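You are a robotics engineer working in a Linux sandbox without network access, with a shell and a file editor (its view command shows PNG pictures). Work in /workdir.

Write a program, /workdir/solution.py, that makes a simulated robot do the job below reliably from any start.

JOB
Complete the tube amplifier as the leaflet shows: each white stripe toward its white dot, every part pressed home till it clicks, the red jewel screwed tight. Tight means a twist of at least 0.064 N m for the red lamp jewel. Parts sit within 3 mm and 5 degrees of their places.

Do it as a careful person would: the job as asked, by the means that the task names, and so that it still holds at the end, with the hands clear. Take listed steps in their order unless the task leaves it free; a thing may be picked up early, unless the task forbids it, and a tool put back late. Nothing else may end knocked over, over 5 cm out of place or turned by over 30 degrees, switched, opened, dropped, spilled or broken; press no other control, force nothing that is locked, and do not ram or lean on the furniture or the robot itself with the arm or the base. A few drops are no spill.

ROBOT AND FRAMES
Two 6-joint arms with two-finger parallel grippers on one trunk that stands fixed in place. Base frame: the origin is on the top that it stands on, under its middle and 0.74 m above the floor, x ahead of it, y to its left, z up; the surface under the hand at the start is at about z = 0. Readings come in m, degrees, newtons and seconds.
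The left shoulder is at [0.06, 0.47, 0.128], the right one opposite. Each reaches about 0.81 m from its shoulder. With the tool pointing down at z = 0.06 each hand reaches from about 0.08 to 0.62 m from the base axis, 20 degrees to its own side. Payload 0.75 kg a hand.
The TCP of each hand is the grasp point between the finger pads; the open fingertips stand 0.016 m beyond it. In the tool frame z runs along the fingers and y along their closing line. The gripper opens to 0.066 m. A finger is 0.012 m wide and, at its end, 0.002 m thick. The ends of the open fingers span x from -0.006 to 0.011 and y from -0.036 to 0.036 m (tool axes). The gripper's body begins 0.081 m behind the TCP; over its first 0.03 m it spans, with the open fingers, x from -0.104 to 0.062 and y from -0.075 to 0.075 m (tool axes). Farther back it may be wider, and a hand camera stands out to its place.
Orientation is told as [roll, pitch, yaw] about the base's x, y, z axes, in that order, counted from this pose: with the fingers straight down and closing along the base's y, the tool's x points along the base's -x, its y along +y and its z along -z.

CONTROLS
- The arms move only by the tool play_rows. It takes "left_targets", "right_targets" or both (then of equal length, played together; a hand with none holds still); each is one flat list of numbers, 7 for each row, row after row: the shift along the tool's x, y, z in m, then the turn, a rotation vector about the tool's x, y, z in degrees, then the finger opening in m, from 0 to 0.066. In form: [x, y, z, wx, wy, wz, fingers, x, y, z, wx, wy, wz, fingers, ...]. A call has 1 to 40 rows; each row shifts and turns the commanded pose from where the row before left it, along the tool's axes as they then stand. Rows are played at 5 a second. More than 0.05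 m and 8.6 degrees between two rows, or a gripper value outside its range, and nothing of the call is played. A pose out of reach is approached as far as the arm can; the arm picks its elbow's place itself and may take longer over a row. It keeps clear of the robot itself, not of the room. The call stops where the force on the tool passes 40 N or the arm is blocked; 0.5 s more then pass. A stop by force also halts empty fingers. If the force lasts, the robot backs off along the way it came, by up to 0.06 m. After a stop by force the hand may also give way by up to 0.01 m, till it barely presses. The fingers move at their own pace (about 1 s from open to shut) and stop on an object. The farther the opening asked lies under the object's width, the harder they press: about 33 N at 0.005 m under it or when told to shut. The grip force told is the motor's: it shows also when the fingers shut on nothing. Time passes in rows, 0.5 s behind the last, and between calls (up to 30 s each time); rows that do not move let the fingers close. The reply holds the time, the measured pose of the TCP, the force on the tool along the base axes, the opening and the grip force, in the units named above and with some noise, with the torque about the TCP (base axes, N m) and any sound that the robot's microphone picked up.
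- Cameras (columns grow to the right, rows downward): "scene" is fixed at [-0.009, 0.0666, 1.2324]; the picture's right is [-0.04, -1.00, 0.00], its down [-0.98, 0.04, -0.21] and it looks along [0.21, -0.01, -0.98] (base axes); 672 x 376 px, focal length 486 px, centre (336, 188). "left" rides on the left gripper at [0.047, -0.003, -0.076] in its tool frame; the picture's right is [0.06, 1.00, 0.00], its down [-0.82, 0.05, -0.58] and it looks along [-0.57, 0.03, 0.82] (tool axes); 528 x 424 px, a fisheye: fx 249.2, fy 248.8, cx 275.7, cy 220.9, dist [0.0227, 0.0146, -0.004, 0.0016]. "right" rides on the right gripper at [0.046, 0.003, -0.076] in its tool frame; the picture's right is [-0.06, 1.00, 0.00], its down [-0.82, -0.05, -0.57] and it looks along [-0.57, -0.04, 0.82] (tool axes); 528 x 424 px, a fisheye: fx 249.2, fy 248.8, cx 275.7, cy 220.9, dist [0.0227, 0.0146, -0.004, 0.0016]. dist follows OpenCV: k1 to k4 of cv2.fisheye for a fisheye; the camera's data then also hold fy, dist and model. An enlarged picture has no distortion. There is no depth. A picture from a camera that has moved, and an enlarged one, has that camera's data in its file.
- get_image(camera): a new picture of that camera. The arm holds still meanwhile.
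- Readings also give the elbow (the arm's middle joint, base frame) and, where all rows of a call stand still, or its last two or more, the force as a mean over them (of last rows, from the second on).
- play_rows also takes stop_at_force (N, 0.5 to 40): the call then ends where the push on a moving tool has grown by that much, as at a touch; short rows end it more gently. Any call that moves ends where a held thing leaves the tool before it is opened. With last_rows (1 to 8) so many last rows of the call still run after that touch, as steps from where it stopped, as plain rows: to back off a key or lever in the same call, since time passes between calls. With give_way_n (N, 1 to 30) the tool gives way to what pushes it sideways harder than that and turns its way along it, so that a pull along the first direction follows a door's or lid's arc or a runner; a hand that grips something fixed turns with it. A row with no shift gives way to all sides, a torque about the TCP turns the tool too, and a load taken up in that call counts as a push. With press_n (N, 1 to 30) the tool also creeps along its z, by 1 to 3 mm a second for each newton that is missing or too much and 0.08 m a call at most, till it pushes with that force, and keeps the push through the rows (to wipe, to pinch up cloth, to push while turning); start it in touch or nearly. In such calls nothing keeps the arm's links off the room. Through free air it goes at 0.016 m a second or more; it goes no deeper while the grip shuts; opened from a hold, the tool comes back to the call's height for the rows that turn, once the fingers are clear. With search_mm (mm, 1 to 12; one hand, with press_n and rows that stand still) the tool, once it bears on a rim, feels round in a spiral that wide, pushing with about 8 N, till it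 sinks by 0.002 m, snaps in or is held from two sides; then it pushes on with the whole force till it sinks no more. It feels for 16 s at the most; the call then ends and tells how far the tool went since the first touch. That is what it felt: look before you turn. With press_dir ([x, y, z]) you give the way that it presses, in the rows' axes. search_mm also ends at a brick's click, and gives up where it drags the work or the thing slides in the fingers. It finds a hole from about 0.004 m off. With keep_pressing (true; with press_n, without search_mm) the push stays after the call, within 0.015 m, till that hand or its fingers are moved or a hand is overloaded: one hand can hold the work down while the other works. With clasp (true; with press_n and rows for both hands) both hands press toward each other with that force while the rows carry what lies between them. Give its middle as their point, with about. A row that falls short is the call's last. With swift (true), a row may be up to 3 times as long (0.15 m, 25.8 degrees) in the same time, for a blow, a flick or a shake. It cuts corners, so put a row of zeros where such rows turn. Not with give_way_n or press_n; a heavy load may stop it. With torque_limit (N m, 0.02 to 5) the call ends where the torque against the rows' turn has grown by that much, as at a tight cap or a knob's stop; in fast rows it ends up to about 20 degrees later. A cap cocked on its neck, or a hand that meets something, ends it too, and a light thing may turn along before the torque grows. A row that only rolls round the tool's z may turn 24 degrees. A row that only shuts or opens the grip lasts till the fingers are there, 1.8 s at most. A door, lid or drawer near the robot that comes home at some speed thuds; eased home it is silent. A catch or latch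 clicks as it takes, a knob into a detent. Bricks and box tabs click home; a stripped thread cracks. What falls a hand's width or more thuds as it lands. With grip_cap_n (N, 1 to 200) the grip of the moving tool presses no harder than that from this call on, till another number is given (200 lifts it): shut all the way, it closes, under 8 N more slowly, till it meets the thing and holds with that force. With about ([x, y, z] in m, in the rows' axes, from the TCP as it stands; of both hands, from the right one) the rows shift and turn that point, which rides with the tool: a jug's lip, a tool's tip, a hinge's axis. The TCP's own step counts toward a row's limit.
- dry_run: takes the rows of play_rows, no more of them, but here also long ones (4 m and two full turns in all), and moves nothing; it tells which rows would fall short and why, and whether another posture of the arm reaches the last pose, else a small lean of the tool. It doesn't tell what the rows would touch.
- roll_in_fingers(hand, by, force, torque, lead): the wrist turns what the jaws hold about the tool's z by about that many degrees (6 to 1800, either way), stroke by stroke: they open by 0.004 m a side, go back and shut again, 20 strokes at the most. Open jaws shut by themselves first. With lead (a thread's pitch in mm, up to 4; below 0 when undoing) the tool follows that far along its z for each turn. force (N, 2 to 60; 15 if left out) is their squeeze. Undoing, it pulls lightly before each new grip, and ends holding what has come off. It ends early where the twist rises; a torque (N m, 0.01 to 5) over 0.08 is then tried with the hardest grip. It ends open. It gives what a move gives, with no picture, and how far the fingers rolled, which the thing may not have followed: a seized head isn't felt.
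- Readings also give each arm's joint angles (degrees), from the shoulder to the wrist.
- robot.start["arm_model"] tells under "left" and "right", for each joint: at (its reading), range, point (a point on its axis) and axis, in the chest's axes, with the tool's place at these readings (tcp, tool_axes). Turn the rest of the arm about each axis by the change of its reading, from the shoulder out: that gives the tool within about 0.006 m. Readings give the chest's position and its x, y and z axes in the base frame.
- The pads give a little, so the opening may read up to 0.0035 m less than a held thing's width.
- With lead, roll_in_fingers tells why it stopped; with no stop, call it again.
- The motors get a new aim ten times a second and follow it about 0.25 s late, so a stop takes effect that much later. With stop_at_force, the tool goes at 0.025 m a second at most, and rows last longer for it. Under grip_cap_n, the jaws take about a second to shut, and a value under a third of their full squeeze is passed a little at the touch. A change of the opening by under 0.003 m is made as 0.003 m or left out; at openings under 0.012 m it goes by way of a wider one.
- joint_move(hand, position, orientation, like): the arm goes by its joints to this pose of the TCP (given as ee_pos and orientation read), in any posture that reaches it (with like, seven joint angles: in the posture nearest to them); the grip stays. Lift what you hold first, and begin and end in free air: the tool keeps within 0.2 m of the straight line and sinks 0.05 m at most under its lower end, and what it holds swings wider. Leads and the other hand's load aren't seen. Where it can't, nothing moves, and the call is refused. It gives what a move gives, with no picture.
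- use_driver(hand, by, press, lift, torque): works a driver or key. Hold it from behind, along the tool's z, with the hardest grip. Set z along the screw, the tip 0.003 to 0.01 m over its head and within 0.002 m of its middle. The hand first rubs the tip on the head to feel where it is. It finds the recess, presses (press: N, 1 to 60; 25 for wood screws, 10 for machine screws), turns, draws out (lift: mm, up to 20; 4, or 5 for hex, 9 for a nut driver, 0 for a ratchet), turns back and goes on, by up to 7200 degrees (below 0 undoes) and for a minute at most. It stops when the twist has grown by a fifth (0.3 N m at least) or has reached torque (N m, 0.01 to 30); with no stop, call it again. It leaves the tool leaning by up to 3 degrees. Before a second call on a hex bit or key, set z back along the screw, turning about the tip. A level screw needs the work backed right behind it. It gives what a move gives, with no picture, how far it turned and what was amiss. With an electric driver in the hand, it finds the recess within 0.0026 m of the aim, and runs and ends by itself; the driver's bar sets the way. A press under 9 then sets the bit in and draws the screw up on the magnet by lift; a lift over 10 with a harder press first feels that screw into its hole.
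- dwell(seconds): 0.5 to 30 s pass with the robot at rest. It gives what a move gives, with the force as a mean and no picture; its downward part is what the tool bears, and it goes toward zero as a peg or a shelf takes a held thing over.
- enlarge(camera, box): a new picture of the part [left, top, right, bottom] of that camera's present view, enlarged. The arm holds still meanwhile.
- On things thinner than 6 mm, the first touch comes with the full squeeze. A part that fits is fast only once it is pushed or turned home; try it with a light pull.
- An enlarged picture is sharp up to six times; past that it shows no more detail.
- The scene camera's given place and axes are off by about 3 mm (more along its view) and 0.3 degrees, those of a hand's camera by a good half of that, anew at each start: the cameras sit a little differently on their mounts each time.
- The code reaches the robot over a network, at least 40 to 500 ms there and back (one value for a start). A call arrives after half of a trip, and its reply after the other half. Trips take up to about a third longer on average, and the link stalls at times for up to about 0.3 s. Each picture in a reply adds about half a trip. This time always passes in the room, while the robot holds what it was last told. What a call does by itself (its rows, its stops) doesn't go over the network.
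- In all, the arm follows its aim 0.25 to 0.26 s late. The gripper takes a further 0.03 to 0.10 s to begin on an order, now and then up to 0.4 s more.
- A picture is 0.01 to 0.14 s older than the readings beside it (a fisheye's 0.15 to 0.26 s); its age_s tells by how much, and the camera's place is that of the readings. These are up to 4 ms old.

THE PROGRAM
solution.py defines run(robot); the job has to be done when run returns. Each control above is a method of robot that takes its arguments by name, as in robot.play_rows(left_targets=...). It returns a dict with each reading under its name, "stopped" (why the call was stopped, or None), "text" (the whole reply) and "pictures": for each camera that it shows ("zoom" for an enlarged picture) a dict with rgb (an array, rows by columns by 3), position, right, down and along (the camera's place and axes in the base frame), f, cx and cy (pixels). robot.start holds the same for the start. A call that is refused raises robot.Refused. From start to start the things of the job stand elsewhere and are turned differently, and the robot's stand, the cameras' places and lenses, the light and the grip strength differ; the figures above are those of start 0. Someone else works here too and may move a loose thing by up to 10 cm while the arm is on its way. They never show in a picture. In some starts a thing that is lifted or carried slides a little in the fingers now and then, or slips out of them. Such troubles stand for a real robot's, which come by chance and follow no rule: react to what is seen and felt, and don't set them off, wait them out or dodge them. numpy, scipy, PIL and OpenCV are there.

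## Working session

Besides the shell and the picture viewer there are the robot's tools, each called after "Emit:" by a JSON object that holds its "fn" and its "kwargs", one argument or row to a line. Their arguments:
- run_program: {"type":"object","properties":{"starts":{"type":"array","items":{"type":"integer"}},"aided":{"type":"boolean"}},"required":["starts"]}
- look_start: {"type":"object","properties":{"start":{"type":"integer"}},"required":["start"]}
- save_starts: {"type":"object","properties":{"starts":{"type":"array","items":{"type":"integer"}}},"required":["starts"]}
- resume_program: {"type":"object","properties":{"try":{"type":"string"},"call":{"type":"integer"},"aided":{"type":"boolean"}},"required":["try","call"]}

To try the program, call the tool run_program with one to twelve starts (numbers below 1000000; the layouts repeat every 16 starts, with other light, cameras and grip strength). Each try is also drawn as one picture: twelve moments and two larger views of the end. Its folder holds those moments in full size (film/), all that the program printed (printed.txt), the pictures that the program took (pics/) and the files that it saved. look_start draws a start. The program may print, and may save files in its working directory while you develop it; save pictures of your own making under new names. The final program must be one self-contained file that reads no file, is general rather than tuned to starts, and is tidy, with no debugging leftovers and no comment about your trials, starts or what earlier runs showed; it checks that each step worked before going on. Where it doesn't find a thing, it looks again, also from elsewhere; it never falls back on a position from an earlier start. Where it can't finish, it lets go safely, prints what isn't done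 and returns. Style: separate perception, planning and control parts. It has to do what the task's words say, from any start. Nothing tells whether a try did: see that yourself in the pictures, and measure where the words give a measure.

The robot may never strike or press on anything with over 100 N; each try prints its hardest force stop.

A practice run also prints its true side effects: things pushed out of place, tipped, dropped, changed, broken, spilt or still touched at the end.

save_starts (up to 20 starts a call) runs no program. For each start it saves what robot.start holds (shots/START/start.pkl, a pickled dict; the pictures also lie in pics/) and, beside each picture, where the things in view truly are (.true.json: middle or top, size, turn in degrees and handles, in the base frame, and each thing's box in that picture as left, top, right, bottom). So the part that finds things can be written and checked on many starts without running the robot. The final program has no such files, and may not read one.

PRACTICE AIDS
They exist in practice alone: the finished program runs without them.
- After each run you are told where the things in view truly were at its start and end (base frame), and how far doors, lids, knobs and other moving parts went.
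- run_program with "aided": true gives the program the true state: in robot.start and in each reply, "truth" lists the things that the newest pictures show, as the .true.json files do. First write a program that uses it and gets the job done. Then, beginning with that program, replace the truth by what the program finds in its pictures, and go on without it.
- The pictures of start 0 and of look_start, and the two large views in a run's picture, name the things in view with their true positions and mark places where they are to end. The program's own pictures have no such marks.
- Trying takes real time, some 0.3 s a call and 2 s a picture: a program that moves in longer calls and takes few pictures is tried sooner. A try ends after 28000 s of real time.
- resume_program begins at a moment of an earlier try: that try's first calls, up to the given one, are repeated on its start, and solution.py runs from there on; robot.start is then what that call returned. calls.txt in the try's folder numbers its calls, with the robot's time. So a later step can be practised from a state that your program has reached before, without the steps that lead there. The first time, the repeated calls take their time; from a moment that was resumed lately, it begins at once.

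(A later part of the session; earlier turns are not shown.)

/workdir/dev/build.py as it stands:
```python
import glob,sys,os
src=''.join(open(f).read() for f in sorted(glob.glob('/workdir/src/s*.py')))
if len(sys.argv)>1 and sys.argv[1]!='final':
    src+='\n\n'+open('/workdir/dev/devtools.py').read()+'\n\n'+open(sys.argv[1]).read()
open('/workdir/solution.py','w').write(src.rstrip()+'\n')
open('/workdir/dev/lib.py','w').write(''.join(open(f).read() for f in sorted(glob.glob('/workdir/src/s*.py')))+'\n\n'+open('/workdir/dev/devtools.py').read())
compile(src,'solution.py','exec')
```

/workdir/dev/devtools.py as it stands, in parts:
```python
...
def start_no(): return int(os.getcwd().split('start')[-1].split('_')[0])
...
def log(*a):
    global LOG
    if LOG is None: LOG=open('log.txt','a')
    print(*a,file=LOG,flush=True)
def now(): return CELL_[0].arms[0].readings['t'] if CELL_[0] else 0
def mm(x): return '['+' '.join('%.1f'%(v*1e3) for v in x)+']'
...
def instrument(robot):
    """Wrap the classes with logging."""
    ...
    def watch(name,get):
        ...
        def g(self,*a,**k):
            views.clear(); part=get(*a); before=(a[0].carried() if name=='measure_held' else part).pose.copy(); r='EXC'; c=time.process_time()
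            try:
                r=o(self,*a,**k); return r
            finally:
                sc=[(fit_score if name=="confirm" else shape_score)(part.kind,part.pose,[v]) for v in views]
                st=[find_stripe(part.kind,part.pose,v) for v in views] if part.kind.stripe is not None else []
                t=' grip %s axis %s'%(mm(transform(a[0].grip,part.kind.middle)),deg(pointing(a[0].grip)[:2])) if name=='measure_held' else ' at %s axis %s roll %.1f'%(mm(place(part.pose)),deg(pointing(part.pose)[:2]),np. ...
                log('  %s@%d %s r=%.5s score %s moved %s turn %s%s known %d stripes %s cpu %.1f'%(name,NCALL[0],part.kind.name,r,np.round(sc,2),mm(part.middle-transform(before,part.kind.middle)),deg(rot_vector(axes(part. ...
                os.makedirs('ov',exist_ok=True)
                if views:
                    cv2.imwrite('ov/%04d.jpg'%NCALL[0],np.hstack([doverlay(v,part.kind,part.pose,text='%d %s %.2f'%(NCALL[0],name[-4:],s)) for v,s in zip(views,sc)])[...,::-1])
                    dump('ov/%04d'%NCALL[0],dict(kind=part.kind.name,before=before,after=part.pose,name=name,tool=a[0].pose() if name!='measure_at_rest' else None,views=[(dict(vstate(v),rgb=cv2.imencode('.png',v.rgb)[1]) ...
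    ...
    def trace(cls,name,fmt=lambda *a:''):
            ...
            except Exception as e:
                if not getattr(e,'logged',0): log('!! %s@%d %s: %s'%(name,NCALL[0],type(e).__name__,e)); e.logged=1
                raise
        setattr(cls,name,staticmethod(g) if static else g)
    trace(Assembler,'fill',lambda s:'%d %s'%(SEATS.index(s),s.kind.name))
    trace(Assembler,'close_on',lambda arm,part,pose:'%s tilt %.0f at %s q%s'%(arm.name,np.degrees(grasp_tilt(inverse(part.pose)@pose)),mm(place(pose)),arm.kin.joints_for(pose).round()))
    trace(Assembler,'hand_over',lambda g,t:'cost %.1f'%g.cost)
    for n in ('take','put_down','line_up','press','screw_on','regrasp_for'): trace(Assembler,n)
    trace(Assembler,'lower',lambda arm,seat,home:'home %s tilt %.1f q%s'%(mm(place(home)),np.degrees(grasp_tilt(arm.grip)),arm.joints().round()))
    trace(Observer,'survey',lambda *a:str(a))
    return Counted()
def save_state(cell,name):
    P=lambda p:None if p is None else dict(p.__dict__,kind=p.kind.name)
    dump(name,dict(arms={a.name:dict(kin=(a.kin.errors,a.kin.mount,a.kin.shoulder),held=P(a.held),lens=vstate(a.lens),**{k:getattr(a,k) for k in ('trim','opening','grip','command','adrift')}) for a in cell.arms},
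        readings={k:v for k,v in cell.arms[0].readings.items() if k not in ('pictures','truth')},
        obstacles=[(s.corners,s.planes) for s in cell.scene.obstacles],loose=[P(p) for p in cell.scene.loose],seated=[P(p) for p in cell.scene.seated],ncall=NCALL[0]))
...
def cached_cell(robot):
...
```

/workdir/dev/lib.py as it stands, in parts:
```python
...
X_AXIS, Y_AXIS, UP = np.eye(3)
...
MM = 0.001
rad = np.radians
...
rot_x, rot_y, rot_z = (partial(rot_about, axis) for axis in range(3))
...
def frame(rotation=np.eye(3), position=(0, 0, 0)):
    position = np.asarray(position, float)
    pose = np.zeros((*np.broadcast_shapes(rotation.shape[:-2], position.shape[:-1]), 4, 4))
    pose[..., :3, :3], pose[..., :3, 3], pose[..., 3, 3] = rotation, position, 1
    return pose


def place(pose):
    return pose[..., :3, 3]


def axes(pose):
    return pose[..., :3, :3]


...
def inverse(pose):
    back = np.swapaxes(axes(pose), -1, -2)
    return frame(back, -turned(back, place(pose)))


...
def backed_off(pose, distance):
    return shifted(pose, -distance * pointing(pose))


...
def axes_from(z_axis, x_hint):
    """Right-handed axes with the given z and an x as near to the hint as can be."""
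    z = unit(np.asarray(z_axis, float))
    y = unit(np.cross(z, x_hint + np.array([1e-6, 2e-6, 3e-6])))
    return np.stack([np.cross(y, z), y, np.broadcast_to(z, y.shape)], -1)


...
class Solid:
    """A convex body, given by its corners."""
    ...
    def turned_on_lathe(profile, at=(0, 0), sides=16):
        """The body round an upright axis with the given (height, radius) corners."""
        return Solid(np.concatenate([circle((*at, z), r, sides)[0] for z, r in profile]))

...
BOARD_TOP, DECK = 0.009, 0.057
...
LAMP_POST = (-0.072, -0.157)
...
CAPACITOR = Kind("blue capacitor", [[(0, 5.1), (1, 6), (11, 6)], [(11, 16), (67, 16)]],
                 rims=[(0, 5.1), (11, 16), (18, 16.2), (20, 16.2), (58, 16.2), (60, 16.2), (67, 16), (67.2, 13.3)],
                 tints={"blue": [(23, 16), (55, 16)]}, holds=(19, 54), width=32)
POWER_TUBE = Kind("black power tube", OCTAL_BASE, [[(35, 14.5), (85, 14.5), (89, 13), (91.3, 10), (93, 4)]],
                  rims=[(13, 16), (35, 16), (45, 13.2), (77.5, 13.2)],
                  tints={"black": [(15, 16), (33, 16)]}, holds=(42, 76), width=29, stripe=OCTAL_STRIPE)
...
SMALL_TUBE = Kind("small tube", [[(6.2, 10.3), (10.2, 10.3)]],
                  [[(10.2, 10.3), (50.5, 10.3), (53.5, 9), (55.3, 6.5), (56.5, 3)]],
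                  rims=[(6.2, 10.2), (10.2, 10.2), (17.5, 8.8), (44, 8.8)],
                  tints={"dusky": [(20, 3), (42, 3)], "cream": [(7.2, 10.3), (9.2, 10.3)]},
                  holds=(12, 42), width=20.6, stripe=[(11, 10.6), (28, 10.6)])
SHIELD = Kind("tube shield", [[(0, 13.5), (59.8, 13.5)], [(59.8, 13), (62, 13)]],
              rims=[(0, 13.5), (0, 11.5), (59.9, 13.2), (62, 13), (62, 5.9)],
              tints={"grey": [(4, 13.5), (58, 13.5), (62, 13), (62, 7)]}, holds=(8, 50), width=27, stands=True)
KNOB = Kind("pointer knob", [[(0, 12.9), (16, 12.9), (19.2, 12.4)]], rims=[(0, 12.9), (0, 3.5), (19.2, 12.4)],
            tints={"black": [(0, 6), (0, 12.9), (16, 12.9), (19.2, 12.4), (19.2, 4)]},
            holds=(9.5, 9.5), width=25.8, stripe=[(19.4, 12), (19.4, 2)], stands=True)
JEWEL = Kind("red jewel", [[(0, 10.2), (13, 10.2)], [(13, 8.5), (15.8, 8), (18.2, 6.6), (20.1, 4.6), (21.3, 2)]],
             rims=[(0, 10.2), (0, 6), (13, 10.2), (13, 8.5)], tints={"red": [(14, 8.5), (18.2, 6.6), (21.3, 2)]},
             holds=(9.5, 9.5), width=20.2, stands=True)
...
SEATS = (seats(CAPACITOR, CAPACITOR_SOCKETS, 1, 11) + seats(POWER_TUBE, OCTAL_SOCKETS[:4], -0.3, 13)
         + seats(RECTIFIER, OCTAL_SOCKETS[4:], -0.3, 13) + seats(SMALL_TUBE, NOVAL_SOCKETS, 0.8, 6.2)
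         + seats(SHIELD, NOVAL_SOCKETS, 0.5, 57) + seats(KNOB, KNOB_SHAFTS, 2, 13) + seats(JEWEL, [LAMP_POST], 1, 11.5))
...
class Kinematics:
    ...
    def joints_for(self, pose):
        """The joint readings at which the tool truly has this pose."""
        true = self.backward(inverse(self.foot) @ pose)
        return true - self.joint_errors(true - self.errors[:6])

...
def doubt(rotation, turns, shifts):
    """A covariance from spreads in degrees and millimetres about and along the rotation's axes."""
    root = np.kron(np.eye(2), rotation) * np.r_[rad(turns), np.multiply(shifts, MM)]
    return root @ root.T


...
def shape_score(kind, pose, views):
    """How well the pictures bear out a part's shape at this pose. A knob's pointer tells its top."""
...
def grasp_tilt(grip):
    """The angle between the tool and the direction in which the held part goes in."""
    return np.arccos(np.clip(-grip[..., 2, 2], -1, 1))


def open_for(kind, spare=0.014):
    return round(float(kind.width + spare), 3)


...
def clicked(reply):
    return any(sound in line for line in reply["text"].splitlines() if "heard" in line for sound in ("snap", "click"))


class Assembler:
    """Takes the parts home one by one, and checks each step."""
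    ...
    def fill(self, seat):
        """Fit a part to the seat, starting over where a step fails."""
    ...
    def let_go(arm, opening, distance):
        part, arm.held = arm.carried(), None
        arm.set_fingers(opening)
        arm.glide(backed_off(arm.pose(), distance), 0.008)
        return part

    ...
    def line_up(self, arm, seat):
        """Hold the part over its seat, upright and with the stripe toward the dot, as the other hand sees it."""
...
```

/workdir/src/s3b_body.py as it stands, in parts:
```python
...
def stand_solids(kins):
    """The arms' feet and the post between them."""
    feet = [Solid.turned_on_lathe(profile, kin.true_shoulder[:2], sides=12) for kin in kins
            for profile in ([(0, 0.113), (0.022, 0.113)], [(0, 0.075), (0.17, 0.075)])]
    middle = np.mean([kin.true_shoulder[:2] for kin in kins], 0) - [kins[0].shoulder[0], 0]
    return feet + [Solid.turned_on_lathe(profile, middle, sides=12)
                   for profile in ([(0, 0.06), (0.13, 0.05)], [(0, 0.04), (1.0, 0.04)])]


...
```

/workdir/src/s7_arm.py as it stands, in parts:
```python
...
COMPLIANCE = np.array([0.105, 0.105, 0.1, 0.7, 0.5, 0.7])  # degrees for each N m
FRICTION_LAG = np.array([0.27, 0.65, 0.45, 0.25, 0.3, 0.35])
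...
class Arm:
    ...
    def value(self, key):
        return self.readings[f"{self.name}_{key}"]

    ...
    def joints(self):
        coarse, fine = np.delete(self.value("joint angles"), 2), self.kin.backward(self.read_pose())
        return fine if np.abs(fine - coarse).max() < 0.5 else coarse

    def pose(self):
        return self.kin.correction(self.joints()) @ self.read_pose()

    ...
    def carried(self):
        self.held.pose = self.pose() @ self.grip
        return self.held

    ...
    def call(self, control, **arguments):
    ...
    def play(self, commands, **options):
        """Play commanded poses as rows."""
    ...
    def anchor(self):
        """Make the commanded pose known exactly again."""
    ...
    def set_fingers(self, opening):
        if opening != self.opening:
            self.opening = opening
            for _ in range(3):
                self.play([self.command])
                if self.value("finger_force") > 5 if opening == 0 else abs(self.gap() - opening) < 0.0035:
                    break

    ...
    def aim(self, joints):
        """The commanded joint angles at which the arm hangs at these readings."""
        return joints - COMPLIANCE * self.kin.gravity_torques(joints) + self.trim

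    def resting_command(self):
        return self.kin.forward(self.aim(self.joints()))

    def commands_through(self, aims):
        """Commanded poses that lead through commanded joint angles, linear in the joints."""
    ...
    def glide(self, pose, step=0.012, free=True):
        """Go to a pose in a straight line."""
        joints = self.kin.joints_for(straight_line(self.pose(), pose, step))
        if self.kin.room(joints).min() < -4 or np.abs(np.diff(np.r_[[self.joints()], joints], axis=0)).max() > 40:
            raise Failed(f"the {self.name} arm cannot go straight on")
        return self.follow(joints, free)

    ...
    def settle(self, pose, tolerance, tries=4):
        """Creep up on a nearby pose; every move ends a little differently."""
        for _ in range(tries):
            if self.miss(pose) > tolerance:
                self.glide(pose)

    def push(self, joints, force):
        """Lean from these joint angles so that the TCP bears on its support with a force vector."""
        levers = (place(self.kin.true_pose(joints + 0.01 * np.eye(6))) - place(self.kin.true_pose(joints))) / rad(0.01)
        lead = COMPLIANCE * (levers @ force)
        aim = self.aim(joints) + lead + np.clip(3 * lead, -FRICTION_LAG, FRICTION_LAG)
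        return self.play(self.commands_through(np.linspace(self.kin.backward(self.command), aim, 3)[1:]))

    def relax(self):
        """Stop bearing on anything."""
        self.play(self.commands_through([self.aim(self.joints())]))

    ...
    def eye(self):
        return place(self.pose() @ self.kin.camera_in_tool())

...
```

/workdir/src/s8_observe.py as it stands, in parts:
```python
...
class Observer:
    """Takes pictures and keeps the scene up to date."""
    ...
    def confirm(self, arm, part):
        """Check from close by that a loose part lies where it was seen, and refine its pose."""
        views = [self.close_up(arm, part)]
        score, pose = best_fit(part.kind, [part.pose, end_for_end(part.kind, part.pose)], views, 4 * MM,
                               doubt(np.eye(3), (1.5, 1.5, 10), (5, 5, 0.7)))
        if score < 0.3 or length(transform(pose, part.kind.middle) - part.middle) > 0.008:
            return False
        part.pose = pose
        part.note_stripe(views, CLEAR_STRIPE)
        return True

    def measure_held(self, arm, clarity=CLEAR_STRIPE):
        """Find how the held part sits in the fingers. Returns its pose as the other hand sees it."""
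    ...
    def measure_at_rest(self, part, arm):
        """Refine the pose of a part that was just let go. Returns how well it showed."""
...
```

```bash
cd /workdir
python3 - <<'EOF'
p='src/s3b_body.py'; s=open(p).read()
s=s.replace('''    """The arms' feet and the post between them."""
    feet = [Solid.turned_on_lathe(profile, kin.true_shoulder[:2], sides=12) for kin in kins
            for profile in ([(0, 0.113), (0.022, 0.113)], [(0, 0.075), (0.17, 0.075)])]''','''    """The arms' feet, with the room that the robot keeps round them, and the post between them."""
    profile = [(0, 0.113), (0.055, 0.122), (0.09, 0.12), (0.13, 0.104), (0.17, 0.08)]
    feet = [Solid.turned_on_lathe(profile, kin.true_shoulder[:2], sides=20) for kin in kins]''')
open(p,'w').write(s)
p='src/s8_observe.py'; s=open(p).read()
s=s.replace('''                               doubt(np.eye(3), (1.5, 1.5, 10), (5, 5, 0.7)))
        if score < 0.3 or''','''                               doubt(np.eye(3), (1.5, 1.5, 10), (5, 5, 0.7)), shape_score)
        if score < 0.36 or''')
open(p,'w').write(s)
p='src/s7_arm.py'; s=open(p).read()
s=s.replace('''        lead = COMPLIANCE * (levers @ force)
''','''        lead = 2.3 * COMPLIANCE * (levers @ force)
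''')
s=s.replace("np.clip(3 * lead, -FRICTION_LAG, FRICTION_LAG)","np.clip(lead, -FRICTION_LAG, FRICTION_LAG)")
open(p,'w').write(s)
p='dev/devtools.py'; s=open(p).read()
s=s.replace('''sc=[(fit_score if name=="confirm" else shape_score)(part.kind,part.pose,[v]) for v in views]''','''sc=[shape_score(part.kind,part.pose,[v]) for v in views]''')
s=s.replace("r=%.5s score","r=%s score").replace("part.kind.name,r,np.round(sc,2)","part.kind.name,'ok' if isinstance(r,np.ndarray) else str(r)[:5],np.round(sc,2)")
s=s.replace("trace(Assembler,'lower',lambda arm,seat,home:'home %s tilt %.1f q%s'%(mm(place(home)),np.degrees(grasp_tilt(arm.grip)),arm.joints().round()))","trace(Assembler,'lower',lambda arm,seat,*a:'tilt %.1f q%s'%(np.degrees(grasp_tilt(arm.grip)),arm.joints().round()))")
open(p,'w').write(s)
EOF
cat > dev/h3.py <<'EOF'
PLAN={4:[0],11:[7,10],12:[13],2:[3],6:[16],7:[16]}
LEDGE={CAPACITOR:12,POWER_TUBE:12.7,SMALL_TUBE:7,SHIELD:7,KNOB:15,JEWEL:12.5}
def where(arm,seat):
    p=arm.carried().pose; return (place(p)-[*place(seat.pose)[:2],DECK])*1e3
def tool_at(arm,seat,off):
    return frame(axes(seat.pose),[*place(seat.pose)[:2],DECK]+np.array(off)*MM)@inverse(arm.grip)
def insert(self, arm, seat):
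    self.line_up(arm, seat); kind=seat.kind
    save_state(self.cell,'low%d'%NCALL[0])
    if kind is JEWEL: return screw(self,arm,seat)
    L=LEDGE[kind]
    for k,r in enumerate((0,1.0,1.5,2.0,3.0,1.5,0) if kind is not SHIELD else (0,0.5,1.0,0)):
        o=r*np.array([np.cos(k*2.4),np.sin(k*2.4)])
        if kind is SHIELD and k==0: arm.glide(tool_at(arm,seat,(0,0,60)),0.005); arm.glide(tool_at(arm,seat,(0,0,20)),0.006,free=False)
        arm.glide(tool_at(arm,seat,(*o,L+3)),0.005,free=False); w0=where(arm,seat)
        arm.glide(tool_at(arm,seat,(*o,L-5)),0.003,free=False); w=where(arm,seat)
        log('TRIAL',k,o.round(1),'above',w0.round(1),'down',w.round(1),arm.value('force'))
        if w[2]>L-2.5:
            d=axes(arm.pose()).T@-UP
            arm.play([arm.command]*2,press_n=8,search_mm=4,press_dir=[float(v) for v in d])
            log('SEARCHED',where(arm,seat).round(1),arm.value('force')); arm.command=arm.resting_command(); 
            log('   cmd unknown')
            arm.call('play_rows',**{arm.name+'_targets':[0,0,-0.003,0,0,0,0]},stop_at_force=40)
            arm.call('play_rows',**{arm.name+'_targets':[0,0,-0.012,0,0,0,0]+[0,0,-0.012,0,0,0,0]*(kind is not SHIELD)})
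            arm.anchor()
        else:
            arm.push(arm.joints(),-5*UP); log('RESTED',where(arm,seat).round(1),arm.value('force'))
        if k==6 or (kind is SHIELD and k==3):
            if where(arm,seat)[2]>L-2.5: arm.glide(tool_at(arm,seat,(0,0,L-5)),0.003,free=False)
            break
        arm.glide(tool_at(arm,seat,(0,0,L+(12 if kind is not SHIELD else 5))),0.005,free=False)
        if kind is not SHIELD: self.observer.measure_held(arm)
    q=arm.joints()
    for f in range(6,50,4):
        r=arm.push(q,-f*UP); log('PUSH',f,where(arm,seat).round(1),arm.value('force'))
        if clicked(r) or r['stopped'] or arm.value('force')[2]>35: break
    arm.relax()
    part = self.let_go(arm, open_for(seat.kind, 0.01), 0.045)
    self.scene.seated.append(part)
    self.observer.measure_at_rest(part, arm)
def screw(self, arm, seat):
    for k in range(4):
        arm.glide(tool_at(arm,seat,(0,0,16)),0.005,free=False)
        arm.glide(tool_at(arm,seat,(0,0,6)),0.003,free=False); log('TRIAL',where(arm,seat))
        if where(arm,seat)[2]<9.5: break
    arm.glide(tool_at(arm,seat,(0,0,2)),0.003,free=False); log('RESTED',where(arm,seat))
    part,arm.held=arm.carried(),None
    arm.set_fingers(0.03); tool=arm.pose()
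    arm.settle(frame(axes_from(-UP,axes(tool)[:,0]),[*LAMP_POST,place(tool)[2]+0.001]),0.6*MM,6)
    self.observer.measure_at_rest(part,arm)
    save_state(self.cell,'roll%d'%NCALL[0])
    if start_no()==6:
        for k in range(4):
            r=arm.call('roll_in_fingers',hand=arm.name,by=360,force=15,torque=0.08,lead=1.5)
            log('yaw',arm.joints().round(1))
            self.observer.measure_at_rest(part,arm)
        arm.opening=open_for(JEWEL); arm.command=arm.resting_command(); arm.adrift=True
    else:
        base=arm.pose()
        for k in range(16):
            z=place(base)[2]-min(k*0.0003,0.003)
            P=lambda a:frame(axes(base)@rot_z(rad(a)),[*LAMP_POST,z])
            arm.glide(P(-45),free=False); arm.opening=0.0; arm.play([arm.command]*2,grip_cap_n=12)
            q=arm.kin.joints_for(np.stack([P(a) for a in range(-37,46,8)])); q0=arm.joints()
            r=arm.play(arm.commands_through([arm.aim(j)+FRICTION_LAG*[0,0,0,0,0,1] for j in q]),torque_limit=0.08)
            log('STROKE',k,(arm.joints()-q0).round(1),r['stopped'])
            arm.set_fingers(0.03)
            if arm.adrift: arm.anchor()
            if k%2: self.observer.measure_at_rest(part,arm)
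        arm.play([arm.command],grip_cap_n=200)
    arm.glide(backed_off(arm.pose(),0.05),free=False)
    self.observer.measure_at_rest(part,arm)
def run(robot):
    Assembler.insert=insert
    robot=instrument(robot); cell=cached_cell(robot); A=Assembler(cell,Observer(cell))
    globals()['ATTEMPTS']=2
    for i in PLAN[start_no()]:
        print(i,A.fill(SEATS[i]),now())
        if any(a.held for a in cell.arms): break
EOF
python3 dev/build.py dev/h3.py
```

```text
(no output)
```

Emit:
{"fn": "run_program", "kwargs": {
  "starts": [4,11,12,2,6,7]
}}

```text
start 4: the program ran to its end; ended at 182 s after 120 calls; force stops 0; side effects: none; picture: runs/018_start4/film.png
truly, at the start (base frame, m): amplifier chassis middle [0.347, 0.13, 0.069], turned -90.0 degrees; small tube middle [0.197, 0.127, 0.019], turned 25.0 degrees; small tube middle [0.208, -0.343, 0.01], turned 7.0 degrees; small tube middle [0.466, -0.254, 0.019], turned 142.0 degrees; blue capacitor middle [0.231, 0.346, 0.025], turned 73.0 degrees; blue capacitor middle [0.459, 0.453, 0.025], turned 100.0 degrees; brown rectifier tube middle [0.517, 0.292, 0.017], turned -137.0 degrees; black power tube middle [0.335, 0.375, 0.058], turned -113.0 degrees; black power tube middle [0.527, 0.37, 0.015], turned -31.0 degrees; black power tube middle [0.409, 0.444, 0.024], turned 18.0 degrees; black power tube middle [0.56, 0.193, 0.015], turned -84.0 degrees; tube shield middle [0.155, -0.131, 0.013], turned 76.0 degrees; tube shield middle [0.3, -0.185, 0.04], turned -78.0 degrees; tube shield middle [0.319, -0.244, 0.022], turned -87.0 degrees; pointer knob middle [0.384, -0.135, 0.019], turned -61.0 degrees; pointer knob middle [0.152, -0.291, 0.01], turned 70.0 degrees
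truly, at the end (base frame, m): amplifier chassis middle [0.347, 0.13, 0.069], turned -90.0 degrees; small tube middle [0.197, 0.127, 0.019], turned 25.0 degrees; small tube middle [0.208, -0.343, 0.01], turned 7.0 degrees; small tube middle [0.466, -0.254, 0.019], turned 142.0 degrees; blue capacitor middle [0.232, 0.346, 0.025], turned 73.0 degrees; blue capacitor middle [0.417, 0.118, 0.092], turned 85.0 degrees; brown rectifier tube middle [0.517, 0.292, 0.017], turned -137.0 degrees; black power tube middle [0.335, 0.375, 0.058], turned -113.0 degrees; black power tube middle [0.527, 0.37, 0.015], turned -31.0 degrees; black power tube middle [0.408, 0.444, 0.024], turned 18.0 degrees; black power tube middle [0.56, 0.193, 0.015], turned -84.0 degrees; tube shield middle [0.155, -0.131, 0.013], turned 76.0 degrees; tube shield middle [0.3, -0.185, 0.04], turned -78.0 degrees; tube shield middle [0.319, -0.244, 0.022], turned -87.0 degrees; pointer knob middle [0.384, -0.135, 0.019], turned -61.0 degrees; pointer knob middle [0.152, -0.291, 0.01], turned 70.0 degrees
0 True 181.2

start 11: the program ran to its end; ended at 238 s after 174 calls; force stops 0; side effects: none; picture: runs/018_start11/film.png
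truly, at the start (base frame, m): amplifier chassis middle [0.347, 0.03, 0.069], turned -90.0 degrees; small tube middle [0.176, -0.278, 0.015], turned -130.0 degrees; small tube middle [0.228, -0.415, 0.01], turned -116.0 degrees; small tube middle [0.437, -0.191, 0.019], turned -12.0 degrees; blue capacitor middle [0.083, 0.244, 0.016], turned -151.0 degrees; blue capacitor middle [0.159, 0.368, 0.016], turned -90.0 degrees; brown rectifier tube middle [0.214, 0.486, 0.021], turned 173.0 degrees; black power tube middle [0.335, 0.275, 0.058], turned -113.0 degrees; black power tube middle [0.304, 0.437, 0.024], turned 164.0 degrees; black power tube middle [0.523, 0.285, 0.015], turned 9.0 degrees; black power tube middle [0.507, 0.154, 0.015], turned 168.0 degrees; tube shield middle [0.143, -0.202, 0.013], turned -166.0 degrees; tube shield middle [0.3, -0.285, 0.04], turned -78.0 degrees; tube shield middle [0.271, -0.333, 0.022], turned -178.0 degrees; pointer knob middle [0.322, -0.232, 0.019], turned -151.0 degrees; pointer knob middle [0.047, -0.293, 0.01], turned 139.0 degrees
truly, at the end (base frame, m): amplifier chassis middle [0.347, 0.03, 0.069], turned -90.0 degrees; small tube middle [0.278, 0.177, 0.087], turned -88.0 degrees; small tube middle [0.228, -0.415, 0.01], turned -116.0 degrees; small tube middle [0.437, -0.191, 0.019], turned -12.0 degrees; blue capacitor middle [0.083, 0.244, 0.016], turned -151.0 degrees; blue capacitor middle [0.159, 0.368, 0.016], turned -90.0 degrees; brown rectifier tube middle [0.214, 0.486, 0.021], turned 174.0 degrees; black power tube middle [0.335, 0.275, 0.058], turned -113.0 degrees; black power tube middle [0.305, 0.436, 0.024], turned 162.0 degrees; black power tube middle [0.523, 0.285, 0.015], turned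 9.0 degrees; black power tube middle [0.507, 0.154, 0.015], turned 168.0 degrees; tube shield middle [0.143, -0.202, 0.013], turned -166.0 degrees; tube shield middle [0.278, 0.178, 0.088], turned 3.0 degrees; tube shield middle [0.271, -0.333, 0.022], turned -178.0 degrees; pointer knob middle [0.322, -0.232, 0.019], turned -151.0 degrees; pointer knob middle [0.047, -0.293, 0.01], turned 139.0 degrees
7 True 132.7
10 True 237.2

start 12: the program ran to its end; ended at 99 s after 82 calls; force stops 0; side effects: none; picture: runs/018_start12/film.png
truly, at the start (base frame, m): amplifier chassis middle [0.347, 0.03, 0.069], turned -90.0 degrees; small tube middle [0.14, -0.14, 0.01], turned -110.0 degrees; small tube middle [0.239, -0.422, 0.01], turned -90.0 degrees; small tube middle [0.399, -0.286, 0.019], turned -141.0 degrees; blue capacitor middle [0.178, 0.186, 0.022], turned -175.0 degrees; blue capacitor middle [0.498, 0.237, 0.02], turned -49.0 degrees; brown rectifier tube middle [0.392, 0.31, 0.034], turned -85.0 degrees; black power tube middle [0.335, 0.275, 0.058], turned -113.0 degrees; black power tube middle [0.145, 0.342, 0.015], turned -98.0 degrees; black power tube middle [0.371, 0.403, 0.024], turned -33.0 degrees; black power tube middle [0.524, 0.119, 0.015], turned 105.0 degrees; tube shield middle [0.147, -0.063, 0.013], turned 7.0 degrees; tube shield middle [0.3, -0.285, 0.04], turned -78.0 degrees; tube shield middle [0.437, -0.207, 0.022], turned 153.0 degrees; pointer knob middle [0.261, -0.229, 0.019], turned -90.0 degrees; pointer knob middle [0.369, -0.381, 0.019], turned -83.0 degrees
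truly, at the end (base frame, m): amplifier chassis middle [0.347, 0.03, 0.069], turned -90.0 degrees; small tube middle [0.14, -0.14, 0.01], turned -110.0 degrees; small tube middle [0.239, -0.422, 0.01], turned -90.0 degrees; small tube middle [0.399, -0.286, 0.019], turned -141.0 degrees; blue capacitor middle [0.178, 0.183, 0.022], turned -132.0 degrees; blue capacitor middle [0.498, 0.237, 0.02], turned -49.0 degrees; brown rectifier tube middle [0.392, 0.31, 0.034], turned -85.0 degrees; black power tube middle [0.335, 0.275, 0.058], turned -113.0 degrees; black power tube middle [0.145, 0.342, 0.015], turned -98.0 degrees; black power tube middle [0.371, 0.403, 0.025], turned -33.0 degrees; black power tube middle [0.524, 0.119, 0.015], turned 105.0 degrees; tube shield middle [0.147, -0.063, 0.013], turned 7.0 degrees; tube shield middle [0.3, -0.285, 0.04], turned -78.0 degrees; tube shield middle [0.437, -0.207, 0.022], turned 154.0 degrees; pointer knob middle [0.281, 0.016, 0.067], turned -89.0 degrees; pointer knob middle [0.369, -0.381, 0.019], turned -83.0 degrees
13 True 98.7

start 2: the program ran to its end; ended at 135 s after 89 calls; force stops 0; side effects: none; picture: runs/018_start2/film.png
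truly, at the start (base frame, m): amplifier chassis middle [0.347, 0.03, 0.069], turned -90.0 degrees; small tube middle [0.139, -0.239, 0.01], turned 180.0 degrees; small tube middle [0.264, -0.382, 0.019], turned -93.0 degrees; small tube middle [0.189, -0.422, 0.01], turned -85.0 degrees; blue capacitor middle [0.174, 0.138, 0.02], turned 127.0 degrees; blue capacitor middle [0.41, 0.42, 0.025], turned -3.0 degrees; brown rectifier tube middle [0.293, 0.396, 0.026], turned -178.0 degrees; black power tube middle [0.335, 0.275, 0.058], turned -113.0 degrees; black power tube middle [0.384, 0.348, 0.024], turned 7.0 degrees; black power tube middle [0.52, 0.216, 0.015], turned -46.0 degrees; black power tube middle [0.146, 0.326, 0.015], turned 108.0 degrees; tube shield middle [0.18, 0.037, 0.018], turned -30.0 degrees; tube shield middle [0.3, -0.285, 0.04], turned -78.0 degrees; tube shield middle [0.467, -0.358, 0.022], turned 133.0 degrees; pointer knob middle [0.146, -0.141, 0.01], turned 123.0 degrees; pointer knob middle [0.4, -0.279, 0.019], turned -78.0 degrees
truly, at the end (base frame, m): amplifier chassis middle [0.347, 0.03, 0.069], turned -90.0 degrees; small tube middle [0.139, -0.239, 0.01], turned 180.0 degrees; small tube middle [0.264, -0.383, 0.019], turned -93.0 degrees; blue capacitor middle [0.173, 0.138, 0.02], turned 127.0 degrees; blue capacitor middle [0.41, 0.42, 0.025], turned -3.0 degrees; brown rectifier tube middle [0.293, 0.396, 0.026], turned -178.0 degrees; black power tube middle [0.343, 0.106, 0.104], turned -89.0 degrees; black power tube middle [0.384, 0.348, 0.024], turned 7.0 degrees; black power tube middle [0.52, 0.216, 0.015], turned -46.0 degrees; black power tube middle [0.146, 0.326, 0.015], turned 108.0 degrees; tube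 shield middle [0.18, 0.037, 0.018], turned -30.0 degrees; tube shield middle [0.3, -0.285, 0.04], turned -78.0 degrees; tube shield middle [0.467, -0.358, 0.022], turned 133.0 degrees; pointer knob middle [0.146, -0.141, 0.01], turned 123.0 degrees; pointer knob middle [0.4, -0.279, 0.019], turned -78.0 degrees; pointer knob middle [0.216, -0.381, 0.019], turned 65.0 degrees
3 True 133.9

start 6: the program ran to its end; ended at 271 s after 51 calls; force stops 0; side effects: none; picture: runs/018_start6/film.png
truly, at the start (base frame, m): amplifier chassis middle [0.344, 0.031, 0.069], turned -90.0 degrees; small tube middle [0.211, -0.187, 0.019], turned -46.0 degrees; small tube middle [0.139, -0.346, 0.01], turned -147.0 degrees; small tube middle [0.416, -0.382, 0.019], turned 53.0 degrees; blue capacitor middle [0.165, 0.246, 0.016], turned 41.0 degrees; blue capacitor middle [0.388, 0.36, 0.025], turned 118.0 degrees; brown rectifier tube middle [0.173, 0.342, 0.023], turned -131.0 degrees; black power tube middle [0.332, 0.276, 0.058], turned -113.0 degrees; black power tube middle [0.289, 0.389, 0.024], turned -179.0 degrees; black power tube middle [0.446, 0.325, 0.024], turned -103.0 degrees; black power tube middle [0.535, 0.023, 0.015], turned -164.0 degrees; tube shield middle [0.19, -0.005, 0.022], turned -101.0 degrees; tube shield middle [0.298, -0.284, 0.04], turned -78.0 degrees; tube shield middle [0.417, -0.243, 0.022], turned -10.0 degrees; pointer knob middle [0.219, -0.256, 0.019], turned -50.0 degrees; pointer knob middle [0.184, -0.348, 0.015], turned 130.0 degrees
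truly, at the end (base frame, m): amplifier chassis middle [0.344, 0.031, 0.069], turned -90.0 degrees; small tube middle [0.211, -0.187, 0.019], turned -46.0 degrees; small tube middle [0.139, -0.346, 0.01], turned -147.0 degrees; small tube middle [0.416, -0.382, 0.019], turned 53.0 degrees; blue capacitor middle [0.165, 0.246, 0.016], turned 41.0 degrees; blue capacitor middle [0.388, 0.36, 0.025], turned 118.0 degrees; brown rectifier tube middle [0.173, 0.342, 0.023], turned -131.0 degrees; black power tube middle [0.332, 0.276, 0.058], turned -113.0 degrees; black power tube middle [0.289, 0.389, 0.024], turned -179.0 degrees; black power tube middle [0.446, 0.325, 0.024], turned -103.0 degrees; black power tube middle [0.535, 0.023, 0.015], turned -164.0 degrees; tube shield middle [0.189, -0.005, 0.022], turned -101.0 degrees; tube shield middle [0.298, -0.284, 0.04], turned -78.0 degrees; tube shield middle [0.417, -0.243, 0.022], turned -10.0 degrees; pointer knob middle [0.219, -0.256, 0.019], turned -50.0 degrees; pointer knob middle [0.184, -0.348, 0.015], turned 130.0 degrees
16 True 271.3

start 7: the program ran to its end; ended at 218 s after 133 calls; force stops 0; side effects: none; picture: runs/018_start7/film.png
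truly, at the start (base frame, m): amplifier chassis middle [0.347, 0.13, 0.069], turned -90.0 degrees; small tube middle [0.137, -0.012, 0.01], turned -25.0 degrees; small tube middle [0.405, -0.214, 0.02], turned 179.0 degrees; blue capacitor middle [0.173, 0.321, 0.016], turned 100.0 degrees; blue capacitor middle [0.449, 0.507, 0.025], turned 48.0 degrees; brown rectifier tube middle [0.185, 0.591, 0.017], turned -154.0 degrees; black power tube middle [0.335, 0.375, 0.058], turned -113.0 degrees; black power tube middle [0.447, 0.433, 0.024], turned 77.0 degrees; black power tube middle [0.209, 0.444, 0.024], turned 168.0 degrees; black power tube middle [0.534, 0.187, 0.015], turned 63.0 degrees; tube shield middle [0.215, 0.09, 0.022], turned -5.0 degrees; tube shield middle [0.3, -0.185, 0.04], turned -78.0 degrees; tube shield middle [0.406, -0.263, 0.022], turned -5.0 degrees; pointer knob middle [0.28, -0.119, 0.019], turned -145.0 degrees; pointer knob middle [0.138, -0.267, 0.01], turned -75.0 degrees; pointer knob middle [0.469, -0.232, 0.019], turned 19.0 degrees
truly, at the end (base frame, m): amplifier chassis middle [0.347, 0.13, 0.069], turned -90.0 degrees; small tube middle [0.137, -0.012, 0.01], turned -25.0 degrees; small tube middle [0.498, -0.019, 0.01], turned -34.0 degrees; small tube middle [0.404, -0.214, 0.02], turned -178.0 degrees; blue capacitor middle [0.173, 0.321, 0.016], turned 100.0 degrees; blue capacitor middle [0.449, 0.507, 0.025], turned 48.0 degrees; brown rectifier tube middle [0.185, 0.591, 0.017], turned -154.0 degrees; black power tube middle [0.335, 0.375, 0.058], turned -113.0 degrees; black power tube middle [0.447, 0.433, 0.025], turned 74.0 degrees; black power tube middle [0.209, 0.444, 0.025], turned 169.0 degrees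; black power tube middle [0.534, 0.187, 0.015], turned 63.0 degrees; tube shield middle [0.215, 0.09, 0.022], turned -5.0 degrees; tube shield middle [0.3, -0.185, 0.04], turned -78.0 degrees; tube shield middle [0.406, -0.263, 0.022], turned -5.0 degrees; pointer knob middle [0.28, -0.119, 0.019], turned -145.0 degrees; pointer knob middle [0.138, -0.267, 0.01], turned -75.0 degrees
16 True 217.2
```

```bash
cd /workdir; wc -l src/*.py; ls runs | tail -20
```

```text
    29 src/s0_head.py
   188 src/s1_geometry.py
   112 src/s2_job.py
   128 src/s3_kinematics.py
   105 src/s3b_body.py
   179 src/s4_view.py
   246 src/s5_parts.py
   201 src/s5b_search.py
    64 src/s5c_obstacles.py
   374 src/s6_plan.py
   251 src/s7_arm.py
   169 src/s8_observe.py
   216 src/s9_steps.py
  2262 total
014_start4
014_start9
015_start4
016_start11
016_start12
016_start2
016_start4
016_start6
017_start11
017_start12
017_start2
017_start3
017_start4
017_start6
018_start11
018_start12
018_start2
018_start4
018_start6
018_start7
```

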